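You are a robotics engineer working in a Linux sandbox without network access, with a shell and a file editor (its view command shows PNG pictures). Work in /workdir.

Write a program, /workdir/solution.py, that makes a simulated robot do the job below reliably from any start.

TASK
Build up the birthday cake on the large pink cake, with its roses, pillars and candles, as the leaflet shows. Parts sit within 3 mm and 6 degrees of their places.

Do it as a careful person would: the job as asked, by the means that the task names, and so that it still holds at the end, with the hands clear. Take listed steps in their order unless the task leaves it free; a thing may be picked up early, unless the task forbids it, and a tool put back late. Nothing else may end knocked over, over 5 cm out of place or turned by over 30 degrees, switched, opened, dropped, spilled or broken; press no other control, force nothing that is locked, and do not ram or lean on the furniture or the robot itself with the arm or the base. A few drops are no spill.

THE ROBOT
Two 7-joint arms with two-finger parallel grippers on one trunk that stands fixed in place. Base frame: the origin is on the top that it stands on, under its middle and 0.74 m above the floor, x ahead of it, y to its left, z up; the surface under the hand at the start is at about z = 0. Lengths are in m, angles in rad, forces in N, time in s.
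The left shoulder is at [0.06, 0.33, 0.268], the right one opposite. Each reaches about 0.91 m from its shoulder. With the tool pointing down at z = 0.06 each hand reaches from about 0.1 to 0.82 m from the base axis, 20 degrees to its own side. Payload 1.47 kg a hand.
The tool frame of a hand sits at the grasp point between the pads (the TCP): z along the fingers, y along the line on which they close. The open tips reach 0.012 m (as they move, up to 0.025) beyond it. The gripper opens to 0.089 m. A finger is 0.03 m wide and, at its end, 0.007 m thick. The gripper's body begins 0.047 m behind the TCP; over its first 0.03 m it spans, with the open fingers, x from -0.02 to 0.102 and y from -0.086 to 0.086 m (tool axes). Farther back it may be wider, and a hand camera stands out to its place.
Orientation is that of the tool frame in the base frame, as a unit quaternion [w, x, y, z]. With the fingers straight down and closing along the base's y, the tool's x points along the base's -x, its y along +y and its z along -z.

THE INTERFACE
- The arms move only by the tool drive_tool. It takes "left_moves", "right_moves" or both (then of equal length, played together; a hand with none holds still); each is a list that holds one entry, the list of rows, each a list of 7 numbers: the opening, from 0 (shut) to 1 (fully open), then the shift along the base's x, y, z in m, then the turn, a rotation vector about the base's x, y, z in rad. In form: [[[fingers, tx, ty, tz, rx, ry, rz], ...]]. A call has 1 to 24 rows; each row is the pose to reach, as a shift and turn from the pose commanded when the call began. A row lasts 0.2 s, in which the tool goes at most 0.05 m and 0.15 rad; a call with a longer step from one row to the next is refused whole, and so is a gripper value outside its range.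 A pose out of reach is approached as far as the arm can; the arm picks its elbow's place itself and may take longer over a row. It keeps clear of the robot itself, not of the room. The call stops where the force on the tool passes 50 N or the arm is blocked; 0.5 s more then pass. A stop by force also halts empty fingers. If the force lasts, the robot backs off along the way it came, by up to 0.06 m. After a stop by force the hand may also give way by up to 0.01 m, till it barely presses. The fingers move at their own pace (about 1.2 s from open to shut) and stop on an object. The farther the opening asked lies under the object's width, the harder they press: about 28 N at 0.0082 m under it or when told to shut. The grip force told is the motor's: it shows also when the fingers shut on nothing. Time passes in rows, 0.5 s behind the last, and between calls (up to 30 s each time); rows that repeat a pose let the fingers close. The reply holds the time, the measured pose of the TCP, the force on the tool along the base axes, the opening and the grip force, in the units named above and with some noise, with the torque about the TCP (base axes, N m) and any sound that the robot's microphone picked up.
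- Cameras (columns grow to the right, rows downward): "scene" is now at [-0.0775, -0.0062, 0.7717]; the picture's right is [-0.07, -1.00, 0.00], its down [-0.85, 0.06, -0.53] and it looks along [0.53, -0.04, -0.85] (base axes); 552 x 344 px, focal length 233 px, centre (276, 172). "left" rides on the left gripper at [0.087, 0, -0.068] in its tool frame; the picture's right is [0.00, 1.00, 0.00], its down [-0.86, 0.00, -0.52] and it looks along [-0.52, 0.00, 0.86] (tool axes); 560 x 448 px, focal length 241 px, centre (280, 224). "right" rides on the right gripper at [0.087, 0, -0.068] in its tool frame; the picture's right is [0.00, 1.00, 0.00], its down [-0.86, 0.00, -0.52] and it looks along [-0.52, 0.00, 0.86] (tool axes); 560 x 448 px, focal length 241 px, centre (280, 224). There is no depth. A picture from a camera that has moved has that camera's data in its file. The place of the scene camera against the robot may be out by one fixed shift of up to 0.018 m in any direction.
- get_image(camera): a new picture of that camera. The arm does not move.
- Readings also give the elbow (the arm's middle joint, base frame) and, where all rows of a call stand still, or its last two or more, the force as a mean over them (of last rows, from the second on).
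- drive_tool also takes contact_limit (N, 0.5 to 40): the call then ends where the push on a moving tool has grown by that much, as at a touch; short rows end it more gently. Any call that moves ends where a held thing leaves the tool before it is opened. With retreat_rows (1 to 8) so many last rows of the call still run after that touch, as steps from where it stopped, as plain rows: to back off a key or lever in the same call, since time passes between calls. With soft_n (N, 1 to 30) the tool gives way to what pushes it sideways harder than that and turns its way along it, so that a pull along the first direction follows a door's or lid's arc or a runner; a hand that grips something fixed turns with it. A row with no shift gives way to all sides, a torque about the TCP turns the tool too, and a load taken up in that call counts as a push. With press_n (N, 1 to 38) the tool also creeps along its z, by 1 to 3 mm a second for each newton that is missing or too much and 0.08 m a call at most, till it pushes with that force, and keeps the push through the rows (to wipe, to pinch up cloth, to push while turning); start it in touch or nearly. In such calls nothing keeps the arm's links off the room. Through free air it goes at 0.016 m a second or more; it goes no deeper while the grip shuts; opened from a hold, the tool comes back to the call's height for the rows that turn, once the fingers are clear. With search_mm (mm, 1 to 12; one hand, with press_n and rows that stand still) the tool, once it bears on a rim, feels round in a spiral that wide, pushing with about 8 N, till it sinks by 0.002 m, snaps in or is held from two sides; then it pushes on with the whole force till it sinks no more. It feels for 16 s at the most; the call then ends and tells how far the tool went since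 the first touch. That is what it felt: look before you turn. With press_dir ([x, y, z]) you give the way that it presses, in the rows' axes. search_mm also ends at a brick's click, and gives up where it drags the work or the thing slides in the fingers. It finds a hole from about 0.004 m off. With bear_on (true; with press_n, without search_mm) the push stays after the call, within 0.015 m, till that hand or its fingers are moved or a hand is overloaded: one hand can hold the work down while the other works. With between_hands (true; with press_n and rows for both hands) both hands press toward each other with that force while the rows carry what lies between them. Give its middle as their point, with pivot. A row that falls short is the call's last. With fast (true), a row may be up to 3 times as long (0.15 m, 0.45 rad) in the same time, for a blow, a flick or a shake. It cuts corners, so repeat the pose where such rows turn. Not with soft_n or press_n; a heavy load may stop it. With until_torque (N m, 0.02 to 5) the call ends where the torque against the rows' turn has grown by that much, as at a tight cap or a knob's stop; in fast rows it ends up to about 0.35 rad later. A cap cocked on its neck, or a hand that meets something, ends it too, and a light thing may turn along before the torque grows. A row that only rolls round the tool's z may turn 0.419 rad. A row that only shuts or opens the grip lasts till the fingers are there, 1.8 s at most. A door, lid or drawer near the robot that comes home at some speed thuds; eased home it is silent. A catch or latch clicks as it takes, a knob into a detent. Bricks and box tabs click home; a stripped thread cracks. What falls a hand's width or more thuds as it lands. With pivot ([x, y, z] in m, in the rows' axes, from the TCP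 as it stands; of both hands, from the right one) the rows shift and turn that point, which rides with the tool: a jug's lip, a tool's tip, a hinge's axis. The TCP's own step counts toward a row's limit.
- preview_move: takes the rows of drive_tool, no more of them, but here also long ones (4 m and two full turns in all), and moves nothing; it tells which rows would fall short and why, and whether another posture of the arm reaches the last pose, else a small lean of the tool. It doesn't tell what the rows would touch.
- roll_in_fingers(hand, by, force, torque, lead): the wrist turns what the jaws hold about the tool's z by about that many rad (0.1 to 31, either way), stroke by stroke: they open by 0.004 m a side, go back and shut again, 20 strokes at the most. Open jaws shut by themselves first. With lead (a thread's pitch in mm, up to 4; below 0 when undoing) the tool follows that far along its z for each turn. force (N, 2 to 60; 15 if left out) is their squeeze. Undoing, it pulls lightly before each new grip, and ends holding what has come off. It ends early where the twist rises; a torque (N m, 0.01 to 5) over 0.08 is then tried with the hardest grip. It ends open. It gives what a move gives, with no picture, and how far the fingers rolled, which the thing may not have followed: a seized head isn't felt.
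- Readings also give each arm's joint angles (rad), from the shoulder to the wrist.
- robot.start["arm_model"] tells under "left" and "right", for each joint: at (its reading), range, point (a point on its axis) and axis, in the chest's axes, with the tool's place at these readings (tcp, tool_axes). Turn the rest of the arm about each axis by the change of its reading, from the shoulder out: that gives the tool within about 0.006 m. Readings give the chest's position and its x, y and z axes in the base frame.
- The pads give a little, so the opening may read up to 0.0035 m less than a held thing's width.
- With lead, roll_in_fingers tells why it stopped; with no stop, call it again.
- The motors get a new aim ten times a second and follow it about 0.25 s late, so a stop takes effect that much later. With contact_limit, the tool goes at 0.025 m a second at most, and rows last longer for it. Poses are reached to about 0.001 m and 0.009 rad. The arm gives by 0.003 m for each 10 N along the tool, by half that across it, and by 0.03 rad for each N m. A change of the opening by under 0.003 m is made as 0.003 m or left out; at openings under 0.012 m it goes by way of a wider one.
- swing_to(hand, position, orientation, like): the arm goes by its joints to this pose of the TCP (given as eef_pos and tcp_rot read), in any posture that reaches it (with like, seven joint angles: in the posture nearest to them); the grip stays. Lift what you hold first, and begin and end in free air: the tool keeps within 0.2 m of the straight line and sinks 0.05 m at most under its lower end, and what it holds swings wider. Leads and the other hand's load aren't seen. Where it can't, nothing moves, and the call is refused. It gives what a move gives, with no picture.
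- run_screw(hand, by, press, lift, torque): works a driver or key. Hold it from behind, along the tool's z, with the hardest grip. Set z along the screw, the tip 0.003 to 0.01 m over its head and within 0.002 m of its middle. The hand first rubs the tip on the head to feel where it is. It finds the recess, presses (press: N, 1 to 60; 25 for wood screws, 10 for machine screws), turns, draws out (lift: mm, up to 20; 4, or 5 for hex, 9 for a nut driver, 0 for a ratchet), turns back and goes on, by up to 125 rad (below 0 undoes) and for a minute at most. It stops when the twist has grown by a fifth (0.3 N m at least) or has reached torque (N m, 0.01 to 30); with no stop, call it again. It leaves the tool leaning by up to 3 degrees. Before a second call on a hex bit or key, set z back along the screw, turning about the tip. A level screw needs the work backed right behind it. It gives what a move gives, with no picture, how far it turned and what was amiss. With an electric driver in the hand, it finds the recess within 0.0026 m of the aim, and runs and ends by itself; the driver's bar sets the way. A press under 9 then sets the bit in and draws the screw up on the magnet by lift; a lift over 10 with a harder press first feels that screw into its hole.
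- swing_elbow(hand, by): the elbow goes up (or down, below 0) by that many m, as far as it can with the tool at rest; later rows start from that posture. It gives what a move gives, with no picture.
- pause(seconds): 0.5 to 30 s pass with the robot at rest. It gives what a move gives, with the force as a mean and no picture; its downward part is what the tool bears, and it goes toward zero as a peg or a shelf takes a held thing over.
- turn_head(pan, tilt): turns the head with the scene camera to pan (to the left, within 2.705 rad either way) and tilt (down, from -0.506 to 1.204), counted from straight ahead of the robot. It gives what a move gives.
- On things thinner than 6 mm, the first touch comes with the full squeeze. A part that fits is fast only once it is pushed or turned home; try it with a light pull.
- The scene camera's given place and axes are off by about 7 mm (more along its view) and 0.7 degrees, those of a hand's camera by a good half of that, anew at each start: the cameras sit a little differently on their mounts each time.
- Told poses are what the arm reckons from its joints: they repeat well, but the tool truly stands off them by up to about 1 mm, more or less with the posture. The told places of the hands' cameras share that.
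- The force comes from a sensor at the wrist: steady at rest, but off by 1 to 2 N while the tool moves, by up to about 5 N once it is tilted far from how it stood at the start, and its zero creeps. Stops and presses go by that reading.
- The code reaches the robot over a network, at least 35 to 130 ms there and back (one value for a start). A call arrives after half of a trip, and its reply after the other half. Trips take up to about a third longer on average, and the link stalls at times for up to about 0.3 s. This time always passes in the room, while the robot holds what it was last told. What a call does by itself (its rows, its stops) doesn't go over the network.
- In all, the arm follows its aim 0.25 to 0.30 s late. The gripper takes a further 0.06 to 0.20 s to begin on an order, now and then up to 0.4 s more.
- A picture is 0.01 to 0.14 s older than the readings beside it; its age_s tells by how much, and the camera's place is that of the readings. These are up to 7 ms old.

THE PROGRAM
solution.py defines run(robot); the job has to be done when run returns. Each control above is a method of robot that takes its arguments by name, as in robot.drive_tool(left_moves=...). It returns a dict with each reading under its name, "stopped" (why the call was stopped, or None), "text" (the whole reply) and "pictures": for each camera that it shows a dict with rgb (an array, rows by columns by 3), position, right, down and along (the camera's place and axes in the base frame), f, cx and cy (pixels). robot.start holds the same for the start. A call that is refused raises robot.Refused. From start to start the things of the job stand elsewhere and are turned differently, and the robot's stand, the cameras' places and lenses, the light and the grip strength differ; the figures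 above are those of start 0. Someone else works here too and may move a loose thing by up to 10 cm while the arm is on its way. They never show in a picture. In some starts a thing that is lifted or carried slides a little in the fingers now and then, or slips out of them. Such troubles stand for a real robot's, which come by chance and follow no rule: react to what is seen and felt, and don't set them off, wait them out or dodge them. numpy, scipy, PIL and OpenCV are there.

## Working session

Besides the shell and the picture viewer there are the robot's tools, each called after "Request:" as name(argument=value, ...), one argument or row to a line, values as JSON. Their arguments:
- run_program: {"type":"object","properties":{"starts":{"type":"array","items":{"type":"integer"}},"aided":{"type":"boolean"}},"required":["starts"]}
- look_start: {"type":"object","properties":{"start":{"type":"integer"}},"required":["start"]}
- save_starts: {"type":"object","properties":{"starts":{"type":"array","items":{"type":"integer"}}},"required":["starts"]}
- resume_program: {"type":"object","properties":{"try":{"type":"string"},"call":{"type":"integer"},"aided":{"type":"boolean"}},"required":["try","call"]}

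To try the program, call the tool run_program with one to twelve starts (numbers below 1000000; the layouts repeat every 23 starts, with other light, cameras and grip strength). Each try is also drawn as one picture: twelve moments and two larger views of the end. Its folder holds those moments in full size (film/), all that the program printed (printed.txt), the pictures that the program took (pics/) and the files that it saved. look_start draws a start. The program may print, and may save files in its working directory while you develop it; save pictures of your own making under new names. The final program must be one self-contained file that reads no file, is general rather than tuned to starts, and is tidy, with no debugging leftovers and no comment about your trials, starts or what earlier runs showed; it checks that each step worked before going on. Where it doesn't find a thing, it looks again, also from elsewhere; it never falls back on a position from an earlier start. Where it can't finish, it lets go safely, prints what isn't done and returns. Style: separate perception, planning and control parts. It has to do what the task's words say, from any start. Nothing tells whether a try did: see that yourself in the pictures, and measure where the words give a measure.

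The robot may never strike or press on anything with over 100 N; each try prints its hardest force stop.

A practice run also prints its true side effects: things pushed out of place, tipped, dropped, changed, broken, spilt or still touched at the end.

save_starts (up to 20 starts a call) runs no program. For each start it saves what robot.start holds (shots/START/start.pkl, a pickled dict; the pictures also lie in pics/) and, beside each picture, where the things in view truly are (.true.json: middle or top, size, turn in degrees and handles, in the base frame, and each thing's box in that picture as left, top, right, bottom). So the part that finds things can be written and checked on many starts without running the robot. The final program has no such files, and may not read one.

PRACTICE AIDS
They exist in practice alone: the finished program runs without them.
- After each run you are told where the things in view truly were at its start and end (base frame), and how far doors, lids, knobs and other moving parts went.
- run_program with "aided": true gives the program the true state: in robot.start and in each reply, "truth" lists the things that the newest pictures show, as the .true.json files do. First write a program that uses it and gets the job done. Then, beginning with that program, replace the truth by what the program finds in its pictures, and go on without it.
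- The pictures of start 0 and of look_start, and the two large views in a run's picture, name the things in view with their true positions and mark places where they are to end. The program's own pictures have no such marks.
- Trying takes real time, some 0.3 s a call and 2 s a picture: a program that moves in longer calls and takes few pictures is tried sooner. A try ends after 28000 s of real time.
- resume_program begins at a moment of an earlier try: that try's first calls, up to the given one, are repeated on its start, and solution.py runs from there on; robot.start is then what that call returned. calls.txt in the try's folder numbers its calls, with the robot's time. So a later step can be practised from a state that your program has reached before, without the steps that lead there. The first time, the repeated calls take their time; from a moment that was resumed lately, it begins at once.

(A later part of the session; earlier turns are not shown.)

```bash
cd /workdir; cat src/e_scene.py src/s_scout.py
```

```text
# ======================================================================================
# Perception: the table's layout
# ======================================================================================

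def find_mat(view):
    """The pose of the grey rectangle that has wood all round it, and how well it fits (0 to 1)."""
    picture = np.dstack([likeness(colour, view.tints) for colour in ('grey', 'wood')])
    step = 5 * MM
    across = np.arange(-0.85, 0.85, step)
    inner = np.round(2 * MAT_HALF[1::-1] / step).astype(int)
    best = (0.0, None)
    for yaw in np.radians(np.arange(0, 180, 1.5)):
        cells = transform(frame(about(2, yaw), (0.45, 0, MAT_TOP)), grid(across, across, [0]))
        pixels = view.project(cells.reshape(len(across), -1, 3))
        colours = sample(picture, pixels)
        inside = cv2.boxFilter(colours, -1, tuple(inner), normalize=False) / inner.prod()
        around = cv2.boxFilter(colours, -1, tuple(inner + 16), normalize=False) / inner.prod() - inside
        score = (inside - around) @ [1, -1] * ramp(around[..., 1], 0.05, 0.15)
        score *= np.hypot(across, across[:, None]) < 0.4
        if score.max() > best[0]:
            best = (score.max(), frame(about(2, yaw), cells[score.argmax()]))
    return best[1], best[0]


def find_board(views, mat):
    """The board's pose from the holes in its racks, given roughly where the mat lies; and the fit."""
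    turns = np.radians(np.arange(-5, 5.1, 0.2))
    rough = upright(mat[:3, 3] + UP * (BOARD.length - MAT_TOP), azimuth_of(mat[:3, 0]))
    return match_holes(views, BOARD, rough, 0.06, np.r_[turns, turns + np.pi])


def colour_cast(views, board):
    """How far a camera's tints are off, judged by the grey mat in its views."""
    points = transform(board, grid(np.linspace(-0.4, 0.4, 40), np.linspace(-0.13, 0.13, 13), [BOARD.length - MAT_TOP]))
    tints = np.vstack([sample(view.tints, view.project(points[view.sees(points)])) for view in views])
    warmth = tints[:, 1] - tints[:, 2]
    return (np.median(tints[warmth < np.median(warmth)], 0) - [0, -0.06, 0.01]) * [0, 1, 1]


def find_leaflet(views, board, random):
    """The pose of the pale sheet that stands beside the board, and how well it fits (0 to 1)."""
    border = np.array([(0, a, b) for a, b in grid(*[np.linspace(-1, 1, 7)] * 2) if max(abs(a), abs(b)) == 1])
    face = SHEET_HALF * grid([0], *[np.linspace(-0.75, 0.75, 4)] * 2)

    def sheet(values, lean):
        return frame(about(2, values[..., 2]) @ about(1, -lean), values * [1, 1, 0]) @ frame(origin=SHEET_HALF * UP)

    def score(values, lean, band):
        sheets = sheet(values, lean)
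        points = transform(sheets, np.vstack([face, border * (SHEET_HALF - band), border * (SHEET_HALF + band)]))
        total, count = 0, 1.5
        for view in views:
            in_front = np.sum(unit(view.eye - sheets[:, :3, 3]) * sheets[:, :3, 0], -1) > 0.25
            seen = (view.sees(points) * in_front[:, None])[:, :-len(border)]
            inside, inner, outer = np.split(sample(view.tints, view.project(points)), [len(face), -len(border)], 1)
            edge = likeness('white', inner) * contrast(inner, outer) * (1 - likeness('white', outer))
            total, count = total + seen * np.hstack([likeness('white', inside) - 0.2, 2 * edge - 0.2]), count + seen
        return (total / count).mean(1)

    tries = grid(np.arange(0, 1, 0.05), np.arange(-0.9, 0.9, 0.05), np.radians(np.arange(0, 360, 15)))
    local = transform(inverse(board), tries * [1, 1, 0])
    tries = tries[(np.abs(local[:, :2]) > MAT_HALF[:2] - 0.03).any(1) & (norm(local) < 0.8)]
    found = []
    for lean in SHEET_LEANS:
        for values in tries[np.argsort(-score(tries, lean, 0.04))[:5]]:
            for band in (0.025, 0.01, 0.004):
                values, fit = search(functools.partial(score, lean=lean, band=band), values,
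                                     band * np.array([1, 1, 5]), random, 5, 40)
            found.append((sheet(values, lean), fit))
    return max(found, key=lambda entry: entry[1])


# ======================================================================================
# Control: looking
# ======================================================================================

PARTS = {PLATE: 1, ROSES['red']: 3, ROSES['yellow']: 3, CANDLE: 4, PILLAR: 4, HOLDER: 4}
NO_FIT, FAINT_FIT, CLEAR_FIT, MARKS_FIT = 0.08, 0.17, 0.28, 0.2
SEARCHED_HALF = np.array([0.56, 0.30])


class Scout:
    """Takes the cameras to where they can see, and keeps the world up to date."""

    def __init__(self, arms):
        self.arms, self.planner, self.world = arms, arms.planner, arms.planner.world
        self.random = self.planner.random
        self.mat = self.board = self.cake = self.small = None
        self.seats, self.phantoms = [], []

    def look_at(self, hands, points, blockers, earlier, ranges, elevations, rival=None):
        """A picture of the points; the other arm stays put if its balls are given as the rival."""
        arms, eyes = self.arms, [view.eye for view in earlier]
        options = [option for hand in hands
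                   for option in self.planner.viewpoints(hand, arms.mounts[hand], points, blockers, eyes, ranges, elevations,
                                                         arms.joints(hand), arms.body(hand), rival)]
        return arms.picture(arms.go_to_any(options, rival is None))

    def sweep(self, centre, half, heights):
        """Yields pictures, without end, that together show a patch of the table from many sides."""
        points = self.cells(centre, half - 0.03, [MAT_TOP], half.min() / 7).reshape(-1, 3)
        points = points[np.min([norm((points - arm.shoulder)[:, :2]) for arm in self.planner.arms.values()], 0) > 0.1]
        tall = [solid for item in self.world.items if item.summit > 0.07 and item not in UNSEEN for solid in item.solids]
        coverage = Coverage(self.planner, self.arms.mounts, points, heights, tall)
        while True:
            options = [coverage.next_views(hand, self.arms.joints(hand), self.arms.body(hand)) for hand in HANDS]
            view = self.arms.picture(self.arms.go_to_any(sum(options, [])))
            coverage.note(view.pose)
            yield view

    def cells(self, centre, half, heights, step):
        """A grid (x, y, z, 3) of points round a place, lined up with the mat."""
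        sides = [np.arange(-extent, extent, step) for extent in half]
        points = transform(frame(self.mat[:3, :3], centre * [1, 1, 0]), grid(*sides, heights))
        return points.reshape(*map(len, sides), len(heights), 3)

    def survey(self):
        """Finds everything on the table, and where the cameras sit on the hands."""
        self.world.reset()
        self.find_table()
        if Box(self.mat, MAT_HALF).distance(UNSEEN[1].centre) < 0.07:
            self.world.items.remove(UNSEEN[1])
        sweep = self.sweep(self.mat[:3, 3], SEARCHED_HALF, (0.34, 0.45))
        views = list(itertools.islice(sweep, 10))
        views += self.calibrate(views, sweep)
        self.find_furniture(views)
        for _ in range(3):
            cells = self.cells(self.board[:3, 3], SEARCHED_HALF, np.arange(1, 14) * 5 * MM, 5 * MM)
            if not sum(self.add_parts(shape, views, cells) for shape in PARTS):
                return
            views += itertools.islice(sweep, 3)

    def find_table(self):
        """Finds the grey mat with the head, which looks round if it does not show."""
        self.mat, fit = find_mat(View(self.arms.robot.start['pictures']['scene']))
        for pan in (0.0, 0.4, -0.4):
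            if fit > 0.3:
                return
            self.arms.park()
            self.arms.robot.turn_head(pan=pan, tilt=1.0)
            self.mat, fit = find_mat(self.arms.picture(None))
        raise Setback('the board was not found')

    def calibrate(self, views, sweep):
        """Finds the large cake and the cameras' mounts, and returns the pictures taken for that."""
        recent, taken = views, []
        for _ in range(3):
            top = find_pink_disc([view.past() for view in recent], self.mat)
            if top is not None:
                fresh = []
                for hand, side in itertools.product(HANDS, (-1, 0, 1)):
                    with contextlib.suppress(NoWay):
                        fresh.append(self.look_down(hand, top, side))
                pose, mounts, agreeing = calibrate([view.past() for view in recent + fresh], top)
                taken += fresh
                if agreeing > 0.75:
                    break
            recent = list(itertools.islice(sweep, 6))
            taken += recent
        else:
            raise Setback('the large cake was not found')
        self.arms.mounts.update(mounts)
        for view in views + taken:
            view.pose = view.tool @ mounts[view.hand]
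        if not first_hole_is_red([view.past() for view in fresh or recent], pose):
            pose = pose @ frame(about(2, np.pi))
        self.cake = self.world.add(Thing(BIG_CAKE, pose))
        return taken

    def look_down(self, hand, target, side):
        """A picture from above and to one side, with the picture's right turned that way."""
        azimuth = azimuth_of(target - self.planner.arms[hand].shoulder) + 1.7 * side
        offsets = grid(*[np.arange(-2, 3) * 0.02] * 2, [0, 0.04, 0.1, 0.16])
        eyes = target + direction(azimuth) * (0.12 if side else 0.03) + UP * 0.25 + offsets
        poses = camera_poses(self.arms.mounts[hand], target, eyes)
        costs = 8 * norm(offsets)[:, None, None] + 2 * angle_between(poses[..., :3, 0], direction(azimuth))
        options = self.planner.choose(hand, poses.reshape(-1, 4, 4), costs.ravel(), self.arms.joints(hand), self.arms.body(hand))
        return self.arms.picture(self.arms.go_to_any(options))

    def find_furniture(self, views):
        """Finds the board, the leaflet and the small cake, and with that frees the arms to go low."""
        seen = [view.past(self.cake.solids) for view in views]
        self.board, fit = find_board(seen, self.mat)
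        if fit < 0.12:
            raise Setback('the racks were not found')
        for hand in HANDS:
            self.arms.casts[hand] = colour_cast([view for view in seen if view.hand == hand], self.board).astype(np.float32)
        for view in views:
            view.tints -= self.arms.casts[view.hand]
        self.world.items.insert(0, board_at(self.board))
        self.add_leaflet(seen)
        stand = transform(self.board, STAND_PLACE[None])[0] * [1, 1, 0] + UP * (STAND_TOP + SMALL_CAKE.length)
        pose, fit = match_holes(seen, SMALL_CAKE, upright(stand), 0.02, np.radians(np.arange(90)))
        self.small = self.world.add(Thing(SMALL_CAKE, pose))
        self.seats = seats_of(self.cake, self.small)
        self.world.items[:] = [item for item in self.world.items if item not in UNSEEN]

    def add_leaflet(self, views):
        """Finds the leaflet roughly, and then exactly with a look at each of its sides."""
        sheet, fit = find_leaflet(views, self.board, self.random)
        if fit < 0.1:
            return
        for side in (-1, 1):
            edge = transform(sheet, SHEET_HALF * grid([0], [side], [-0.6, 0, 0.6]) + [0.02, 0, 0])
            with contextlib.suppress(NoWay):
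                view = self.look_at(HANDS, edge, leaflet_at(sheet).solids, [], [0.3, 0.36, 0.42], [1.0, 1.25, 0.75, 1.5])
                views = views + [view.past(self.cake.solids)]
        sheet, fit = find_leaflet(views, self.board, self.random)
        if fit > 0.15:
            self.world.add(leaflet_at(sheet))

    def add_parts(self, shape, views, cells, least=FAINT_FIT):
        """Adds those parts of a shape that the world lacks and the views show; returns how many it still lacks.

        Places where a close look has already shown nothing are doubted. The clearest parts are added first,
        for one that lies in a heap with them shows well only once they are known.
        """
        while lacking := self.lacking(shape):
            found = find_parts(shape, views, cells, self.world, lacking, self.random)
            found = sorted(((fit - 0.1 * self.doubts(thing), thing) for fit, thing in found), key=lambda entry: -entry[0])[:lacking]
            if not [self.world.add(thing) for fit, thing in found if fit > max(least, 0.65 * found[0][0])]:
                break
        return lacking

    def doubts(self, thing):
        """How often a close look has shown no such part in that place."""
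        return sum(phantom.shape is thing.shape and phantom.distance(thing.middle) < 5 * MM for phantom in self.phantoms)

    def lacking(self, shape):
        return PARTS[shape] - sum(thing.shape is shape for thing in self.world.things())

    def placed(self):
        return [seat for step in self.seats for seat in step if seat.part]

    def loose(self, shape):
        placed = [seat.part for seat in self.placed()]
        return [thing for thing in self.world.things() if thing.shape is shape and thing not in placed]

    def forget(self, thing):
        """Gives up a part that is not where it was thought to be."""
        self.world.items.remove(thing)
        raise Lost(thing.shape, thing.middle)

    def inspect(self, thing):
        """Looks at a loose part from two sides, or more if it shows poorly, and corrects its pose; returns the views."""
        shape, views, fit = thing.shape, [], 0.0
        points = thing.top + np.outer(np.linspace(0, 0.7 * shape.length, 4), thing.axis) + UP * min(shape.radius, 5 * MM)
        cells = self.cells(thing.middle, np.full(2, 0.02 + shape.radius), thing.middle[2] + np.arange(-5, 6) * 4 * MM, 4 * MM)
        while len(views) < 2 or (len(views) < 4 and -NO_FIT < fit < CLEAR_FIT):
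            views.append(self.look_at(HANDS, points, self.world.solids([thing]), views, 0.14 + 1.2 * shape.radius + np.array([0, 0.04, 0.09]),
                                      [0.85 if len(views) < 2 else 0.55, 0.65, 1.1, 1.35]))
            if len(views) > 1:
                found = find_parts(shape, views, cells, self.world.without(thing), 0, self.random, [thing.middle])
                fit, seen = found[0] if found else (-1.0, None)
        if fit < (NO_FIT if self.doubts(thing) else FAINT_FIT):
            self.phantoms.append(thing)
            self.forget(thing)
        thing.place(seen.pose)
        return views

    def check(self, thing, views):
        """Corrects a loose part's pose with the help of the last view. It has to show there, unless it has been found anew."""
        views, platforms = [view.past(self.world.solids([thing])) for view in views], self.world.platforms(thing.middle, 0.08)
        fit = Fitter(thing.shape, views[-1:], self.random, platforms).refine(thing.pose, 1.5 * MM, 0.05, 0.02, rounds=5)[2]
        if fit < NO_FIT and views[-1].sees(thing.middle, thing.shape.radius) and not self.doubts(thing):
            self.phantoms.append(thing)
            self.forget(thing)
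        fitter = Fitter(thing.shape, views, self.random, platforms)
        level, plumb = abs(thing.axis[2]) < 1e-6, abs(thing.axis[2]) > 1 - 1e-6
        thing.place(fitter.refine(thing.pose, 1.2 * MM, 0 if plumb else (0 if level else 0.06, 0.06), 0.02)[0])

    def search(self, shape, spot):
        """Looks for a missing part round the spot, and then all over the table, where in the end a faint trace will do."""
        heights = np.arange(1, max(thing.summit for thing in self.world.things()) / 5 / MM + 6) * 5 * MM
        near = spot, np.full(2, 0.17), (0.24, 0.36), [(3, 0.25), (2, 0.25)]
        far = self.board[:3, 3], SEARCHED_HALF + 0.1, (0.3, 0.45), [(8, 0.25), (4, FAINT_FIT), (4, 0.0)]
        for centre, half, eye_heights, rounds in (near, far):
            sweep, views = self.sweep(centre, half, eye_heights), []
            for count, least in rounds:
                views += itertools.islice(sweep, count)
                if not self.add_parts(shape, views, self.cells(centre, half, heights, 5 * MM), least):
                    return

    def landmarks(self, cake, focus, hidden=None):
        """The marks by which a cake is found; one of its holes may be hidden by a part that is not yet noted there."""
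        filled = [seat for seat in self.placed() if seat.host is cake and seat.hole is not None]
        holes = sorted(set(range(len(cake.shape.holes))) - {seat.hole for seat in filled} - {hidden})
        return Landmarks(cake, holes, [seat.part for seat in filled], focus)

    def move(self, thing, motion):
        """Notes that a thing has moved, with all that it carries."""
        thing.place(motion @ thing.pose)
        for seat in self.placed():
            if seat.host is thing:
                self.move(seat.part, motion)

    def register(self, views, seat, held=(), hidden=None):
        """Corrects the place of the seat's cake and the views so that both agree about the seat; returns the views."""
        marks, solids, views = self.landmarks(seat.host, seat.mouth, hidden), self.world.solids() + list(held), list(views)
        found = {i: marks.offset(view.past(solids, 11 * MM)) for i, view in enumerate(views) if unit(view.eye - seat.mouth)[2] > 0.33}
        offsets = {i: offset for i, (offset, fit, _) in found.items() if fit > MARKS_FIT}
        if not offsets:
            if any(fit < MARKS_FIT / 2 and shown > 0.8 for _, fit, shown in found.values()):
                raise Lost(seat.host.shape, seat.host.top)
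            return views
        shift = common_shift([views[i] for i in offsets], np.array(list(offsets.values())), seat.mouth)
        self.move(seat.host, frame(origin=shift))
        for i, offset in offsets.items():
            sight = unit(seat.mouth - views[i].eye)
            views[i] = views[i].moved(shift - sight * (shift @ sight) - offset)
        return views

    def views_round(self, thing, ranges, elevations):
        """Two pictures of a thing's top from different sides."""
        points, views = thing.top + UP * MM + 0.6 * thing.shape.radii[0] * circle(4), []
        for _ in range(2):
            views.append(self.look_at(HANDS, points, self.world.solids([thing]), views, ranges, elevations))
        return views

    def locate(self, cake, span, rise=0.0):
        """Corrects a cake's pose by its marks; it may be off by that much sideways and upward."""
        views = self.views_round(cake, 1.5 * cake.shape.radius + np.array([0.06, 0.1, 0.15]), [0.85, 1.05, 0.7])
        marks = self.landmarks(cake, cake.top)
        views = [view.past(self.world.solids([cake, *marks.parts])) for view in views]
        motion, fit = marks.motion(views, span, np.pi / 4, rise, self.random)
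        if fit < MARKS_FIT:
            raise Lost(cake.shape, cake.top)
        self.move(cake, motion)

    def search_cake(self, shape):
        """Looks for a cake that is not where it was."""
        if shape is SMALL_CAKE:
            return self.locate(self.small, 40 * MM)
        views = itertools.islice(self.sweep(self.cake.top, np.full(2, 0.2), (0.36, 0.45)), 4)
        top = find_pink_disc([view.past() for view in views], self.mat)
        if top is not None:
            self.move(self.cake, frame(origin=(top - self.cake.top) * [1, 1, 0]))
        return self.locate(self.cake, 20 * MM)

    def check_spike(self, seat):
        """Makes sure that the large cake still bears the plate's spike under the small cake's seat."""
        plate = next(other.part for other in self.placed() if other.shape is PLATE)
        self.register(self.views_round(plate, [0.22, 0.26, 0.3], [0.7, 0.9]), seat)

    def gauge(self, part, seat):
        """How far a part that has been left in a seat is from home."""
        cameras = {hand: self.arms.pose(hand) @ self.arms.mounts[hand] for hand in HANDS}
        views = [self.arms.picture(hand) for hand, camera in cameras.items()
                 if norm(seat.mouth - camera[:3, 3]) < 0.3 and angle_between(seat.mouth - camera[:3, 3], camera[:3, 2]) < 0.75]
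        for attempt in range(3):
            if attempt or not views:
                views = [self.look_at(HANDS, part.top[None] + UP * MM, self.world.solids([part]), views, [0.16, 0.2, 0.25], [0.6, 0.8])]
            views = self.register(views, seat, hidden=seat.hole)
            height, fit = height_over_seat([view.past(self.world.solids([part])) for view in views], seat)
            if fit > FAINT_FIT:
                return height
        return self.forget(part)

    def review(self, seats):
        """Looks over filled seats; one whose part does not show in it counts as free again."""
        views = []
        while seats and len(views) < 4:
            tops = np.array([seat.part.top + UP * MM for seat in seats])
            views.append(self.look_at(HANDS, tops, self.world.solids(), views, [0.2, 0.25, 0.3], [0.75, 0.6, 0.95]))
            found = [height_over_seat([views[-1].past(self.world.solids([seat.part]))], seat) for seat in seats]
            seats = [seat for seat, (height, fit) in zip(seats, found) if fit < FAINT_FIT or height > 4 * MM]
        for seat in seats:
            seat.part = None

    def watch(self, hand, thing, seat, track, sides):
        """Pictures of a thing held over its seat: one from its hand, and some from the other.

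        `track` lists the postures that the hand is about to take.
        """
        ends = thing.top + np.outer(thing.shape.length - np.array([0, 5, 12, 22]) * MM, thing.axis)
        points = np.vstack([seat.mouth + UP * MM + 3 * MM * circle(3), ends])
        if thing.shape is PLATE:
            points = transform(thing.pose, FEET * [1.3, 1.3, 0.8])
        ranges = np.array([0.14, 0.17, 0.21, 0.27]) + (0.04 if thing.shape is PLATE else 0)
        return self.look_across(hand, points, [self.arms.picture(hand)], ranges, [0.6, 0.45, 0.8], track, sides)

    def look_across(self, hand, points, views, ranges, elevations, track, sides):
        """Adds to the views some from the other hand, as far as it finds room beside this one."""
        arms, views = self.arms, list(views)
        blockers = self.world.solids() + self.planner.arms[hand].solids(arms.joints(hand), arms.pose(hand), arms.opening(hand))
        rival = self.planner.occupied(hand, np.vstack([*track, arms.joints(hand)]), arms.body(hand))
        for _ in range(sides):
            with contextlib.suppress(NoWay):
                views.append(self.look_at([OTHER[hand]], points, blockers, views, ranges, elevations, rival))
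        return views

    def find_feet(self, hand, hold):
        """Holds the plate up, where the other hand can see its feet from the side; returns the hold turned to match them."""
        arms, outward = self.arms, np.array([1, np.sign(self.planner.arms[hand].shoulder[1]), 1])
        for middle in np.array([[0.48, 0.08, 0.31], [0.52, 0.0, 0.36], [0.45, 0.16, 0.4]]) * outward:
            offsets = grid(*[[-0.04, 0, 0.04]] * 2, [0, 0.04])
            tools = upright(middle + offsets)[:, None] @ spins(12) @ inverse(hold)
            costs = 10 * norm(offsets)[:, None] - tools[..., 1, 0] * outward[1]
            arms.go_to_any(self.planner.choose(hand, tools.reshape(-1, 4, 4), costs.ravel(), arms.joints(hand), arms.body(hand)))
            plate = arms.pose(hand) @ hold
            views = self.look_across(hand, transform(plate, FEET + UP * 4 * MM), [], [0.18, 0.21, 0.25], [-0.03, -0.1], [], 2)
            if views:
                pose, fit = turn_to_feet([view.past() for view in views], plate)
                if fit > FAINT_FIT:
                    return hold @ inverse(plate) @ pose
        raise Setback("the plate's feet do not show")
```

View /workdir/runs/041_start158/pics/058_scene.png

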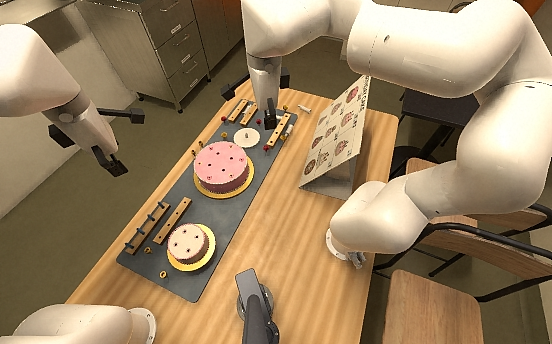

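View /workdir/runs/041_start158/pics/000_scene.png

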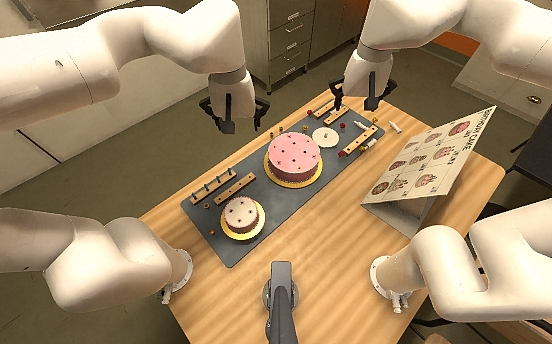

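```bash
cd /workdir; cat src/d_view.py | head -80; cat tmp/load.py; cat tmp/t101.py; tail -40 runs/041_start171/calls.txt | cut -c1-200
```

```text
# ======================================================================================
# Perception: pictures
# ======================================================================================

def ramp(values, start, end):
    """0 at `start`, 1 at `end`, and linear between them."""
    return np.clip((values - start) / (end - start), 0, 1)


def sample(image, pixels, outside=0.0):
    """The image, read between its pixels at the given (column, row) places."""
    flat = np.asarray(pixels, np.float32).reshape(-1, 2)
    count, width = len(flat), 1024
    flat = np.pad(flat, ((0, width - count % width), (0, 0))).reshape(-1, width, 2)
    values = cv2.remap(image, flat, None, cv2.INTER_LINEAR, borderValue=(outside,) * 4)
    return values.reshape((-1,) + image.shape[2:])[:count].reshape(pixels.shape[:-1] + image.shape[2:])


def tints_of(rgb):
    """An image of log brightness, and of red and blue against green as log ratios."""
    logs = np.log(cv2.GaussianBlur(rgb.astype(np.float32), (0, 0), 0.6) + 4)
    return np.dstack([logs[..., 1], logs[..., 0] - logs[..., 1], logs[..., 2] - logs[..., 1]])


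class View:
    """One picture with the pose of its camera: x to the right, y down and z along the view."""

    def __init__(self, picture, hand=None):
        self.hand, self.rgb, self.robot = hand, np.asarray(picture['rgb']), []
        self.tints, self.focal = tints_of(self.rgb), float(picture['f'])
        self.middle = np.array([picture['cx'], picture['cy']]) - 0.5
        self.size = np.array(self.rgb.shape[1::-1])
        axes = np.array([picture[key] for key in ('right', 'down', 'along')], float).T
        self.pose = frame(rotation(rotation_vector(axes)), picture['position'])

    @property
    def eye(self):
        return self.pose[:3, 3]

    def project(self, points):
        """Pixels (column, row) of points; those behind the camera fall far outside."""
        local = (points - self.eye) @ self.pose[:3, :3]
        ahead = local[..., 2:]
        return np.where(ahead > 0.01, self.middle + self.focal * local[..., :2] / np.maximum(ahead, 0.01), -1e4)

    def rays(self, pixels):
        flat = (pixels - self.middle) / self.focal
        return unit(np.concatenate([flat, np.ones_like(flat[..., :1])], -1) @ self.pose[:3, :3].T)

    def shows(self, pixels, margin=0):
        return ((pixels >= margin) & (pixels <= self.size - 1 - margin)).all(-1)

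    def depth_of(self, solids):
        """How far each pixel sees before it meets one of the solids, erring on the near side."""
        columns, rows = (np.arange(0.5, size, 2) for size in self.size)
        rays = self.rays(np.stack(np.meshgrid(columns, rows), -1))
        depth = np.full(rays.shape[:2], 9.0, np.float32)
        for solid in solids:
            local = (solid.centre - self.eye) @ self.pose[:3, :3]
            if local[2] + solid.reach < 0.02:
                continue
            ahead = np.maximum(local[2] + np.array([-1, 1]) * solid.reach, 0.01)[:, None, None]
            corners = self.middle + self.focal * (local[:2] + np.array([[-1], [1]]) * solid.reach) / ahead
            low, high = (np.clip(end / 2, 0, 1e4).astype(int) for end in (corners.min((0, 1)), corners.max((0, 1)) + 3))
            window = np.s_[low[1]:high[1], low[0]:high[0]]
            depth[window] = np.minimum(depth[window], solid.hit(self.eye, rays[window]))
        return cv2.resize(cv2.erode(depth, np.ones((3, 3))), tuple(self.size), interpolation=cv2.INTER_NEAREST)

    def past(self, solids=(), slack=0.0):
        """The same view, knowing that the robot and these solids hide what lies over `slack` behind them."""
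        other = copy.copy(self)
        other.screen = self.depth_of([*self.robot, *solids]) + slack
        return other

    def moved(self, shift):
        other = copy.copy(self)
        other.pose = shifted(self.pose, shift)
        return other

    def blind_to(self, solids):
import glob,pickle,time,sys,json
exec(''.join(open(f).read() for f in sorted(glob.glob('/workdir/src/[a-x]_*.py'))))
np.set_printoptions(precision=4,suppress=True,linewidth=170)
sys.path.insert(0,'/workdir/tmp')
from tile import tile
from geo import truth
def start(s): return pickle.load(open(f'/workdir/shots/{s}/start.pkl','rb'))
def data(path):
    d=pickle.load(open(path,'rb')); V=[]
    for x in d['views']:
        v=View.__new__(View); v.__dict__.update(x); V.append(v); v.tints=tints_of(v.rgb)
        v.robot=[Box(p,h) if n=='Box' else Ball(p[:3,3],h) for n,p,h in v.robot] if isinstance(v.robot,list) else []
    d['views']=V; return d
def bgr(v): return np.ascontiguousarray(v.rgb[:,:,::-1])
SURV={int(p.split('start')[1].split('/')[0]):p for p in glob.glob('/workdir/runs/011_start*/data.pkl')}
def alltruth(d,s=None):
    T={}
    for v in d['views']:
        for t in v.truth or []: T[(t['name'],tuple(t['centre']))]=t
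    return list(T.values())
def readtool(v):
    i=0 if v.hand=='left' else 1; n=len(v.robot)//2
    return v.robot[i*n+17].pose@inverse(hand_boxes(0.0888)[0][0].pose)
def calibrated(s):
    import os
    d=data(SURV[s]); V=[v for v in d['views'] if v.hand]; f=f'/workdir/tmp/cal{s}.pkl'
    for v in V: v.tool=frame(v.tool[:3,:3],readtool(v)[:3,3])
    if not os.path.exists(f):
        S=[v.past() for v in V]
        pose,m,ok=calibrate(S,find_pink_disc(S,d['mat']))
        for v in V: v.pose=v.tool@m[v.hand]
        if not first_hole_is_red([v.past() for v in V],pose): pose=pose@frame(about(2,np.pi))
        pickle.dump((pose,m),open(f,'wb'))
    d['cake'],d['mounts']=pickle.load(open(f,'rb'))
    for v in V: v.pose=v.tool@d['mounts'][v.hand]
    d['hand']=V; d['scenes']=[View(d['start']['pictures']['scene']),d['views'][-1]]; d['truth']=alltruth(d)
    return d

def laid(s):
    d=calibrated(s); board,lf,casts=pickle.load(open(f'/workdir/tmp/lay{s}.pkl','rb'))
    for v in d['hand']: v.tints=v.tints-casts[v.hand].astype(np.float32)
    w=World(); del w.items[1:]; w.add(board_at(board)); w.add(leaflet_at(lf)); w.add(Thing(BIG_CAKE,d['cake']))
    c=transform(board,STAND_PLACE[None])[0]*[1,1,0]+UP*0.093
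    sp,fit=match_holes([v.past() for v in d['hand']],SMALL_CAKE,upright(c),0.02,np.radians(np.arange(0,90,1.0)))
    w.add(Thing(SMALL_CAKE,sp)); d.update(world=w,board=board,leaflet=lf,small=sp,smallfit=fit); return d
KEY={'red rose':'red sugar','yellow rose':'yellow sugar','pillar':'pillar','holder':'holder','candle':'twist','plate':'separator'}
def centre(t): return t.point((0.039 if t.shape is PLATE else t.shape.length)/2)
def match(t,T):
    c=centre(t); T=[x for x in T if KEY[t.name] in x['name']]
    if not T: return None,np.ones(3),0
    x=min(T,key=lambda x:norm(c-x['centre'])); return x,c-x['centre'],np.degrees(angle_between(t.axis,-UP))-x['tilt']
def draw(im,v,t,col=(255,0,255),k=1,o=(0,0)):
    ol=outline_of(t.shape); tw=v.eye-t.top; i=int(round(angle_between(tw,t.axis)/ol.STEP))
    for p in v.project(t.top+ol.points[i,:48]@axes_along(t.axis,tw).T): cv2.circle(im,tuple(np.round(((p-o+.5)*k-.5)*16).astype(int)),12,col,-1,cv2.LINE_AA,4)
def crop(v,t,half=None,out=150,extra=()):
    p=v.project(t.point(t.shape.length/2)); half=half or int(max(t.shape.length*.75,t.shape.radius*1.3)*v.focal/norm(v.eye-t.top)); o=np.round(p).astype(int)-half; k=out/(2*half)
    M=np.array([[k,0,-o[0]*k+(k-1)/2],[0,k,-o[1]*k+(k-1)/2]],float); im=cv2.warpAffine(bgr(v),M,(out,out),flags=cv2.INTER_CUBIC)
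    draw(im,v,t,k=k,o=o)
    for e in extra: draw(im,v,e,(0,255,0),k,o)
    return im
_dev=open('/workdir/tmp/dev.py').read()
SHAPES={s.name:s for s in (PLATE,*ROSES.values(),CANDLE,PILLAR,HOLDER,BIG_CAKE,SMALL_CAKE,FOOT,BOARD)}
class Upk(pickle.Unpickler):
    def persistent_load(s,p): return SHAPES[p[1]] if p[0]=='shape' else globals()[p[1]] if p[0]=='class' else None
def upk(p): return Upk(open(p,'rb')).load()
def vw(run,n,pose=None):
    v=upk(f'/workdir/runs/{run}/view{n}.pkl'); v.tints=tints_of(v.rgb)-(v.cast if v.cast is not None else 0)
    if pose is not None: v.pose=pose
    return v
def views_of(run): return sorted(int(p.split('view')[1][:-4]) for p in glob.glob(f'/workdir/runs/{run}/view*.pkl'))
def state(run,n):
    d=upk(f'/workdir/runs/{run}/state{n}.pkl'); w=World(); w.items[:]=d['items']
    P=Planner(d['start'],w); return d,w,P,Handling(P)
def desc(m): return None if m is None else f'{m.hand[0]} {"E" if abs(m.hold[1,2])>.7 else "b"}{np.degrees(np.arctan2(m.hold[0,2],m.hold[2,2])):.0f} t{np.degrees(angle_between(m.tool[:3,2],-UP)):.0f} w{m.opening*1000:.0f} c{m.cost:.1f}'
import numpy as np,json,glob,sys
from PIL import Image,ImageDraw
run=sys.argv[1]; lo,hi=int(sys.argv[2]),int(sys.argv[3])
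ps=[p for p in sorted(glob.glob(f'runs/{run}/pics/*.png'),key=lambda p:int(p.split('/')[-1].split('_')[0])) if lo<=int(p.split('/')[-1].split('_')[0])<=hi]
n=4; M=Image.new('RGB',(420*n,336*((len(ps)+n-1)//n)))
for i,p in enumerate(ps):
    im=Image.open(p).convert('RGB').resize((420,336),Image.LANCZOS); j=json.load(open(p[:-3]+'json'))
    ImageDraw.Draw(im).text((3,3),p.split('/')[-1]+str(np.round(j['position'],3)),fill='yellow'); M.paste(im,(420*(i%n),336*(i//n)))
M.save('tmp/m.png')
721 1102.6 s swing_to
722 1103.7 s pause
723 1103.8 s get_image
724 1105.3 s swing_to
725 1106.4 s pause
726 1106.5 s get_image
727 1109.5 s swing_to
728 1110.6 s pause
729 1110.7 s get_image
730 1115.1 s pause
731 1118.2 s swing_to
732 1119.3 s pause
733 1119.4 s get_image
734 1122.3 s swing_to
735 1123.4 s pause
736 1123.5 s get_image
737 1125.2 s swing_to
738 1126.3 s pause
739 1126.4 s get_image
740 1129.7 s swing_to
741 1130.8 s pause
742 1130.9 s get_image
743 1132.4 s swing_to
744 1133.5 s pause
745 1133.6 s get_image
746 1136.5 s swing_to
747 1138.0 s swing_to
748 1139.3 s swing_to
749 1140.4 s pause
750 1140.5 s get_image
751 1146.0 s swing_to
752 1148.0 s swing_to
753 1149.1 s pause
754 1150.2 s drive_tool
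755 1152.6 s drive_tool
756 1153.8 s drive_tool
757 1155.0 s drive_tool
758 1156.2 s drive_tool
759 1157.6 s swing_to
760 1159.6 s swing_to
```

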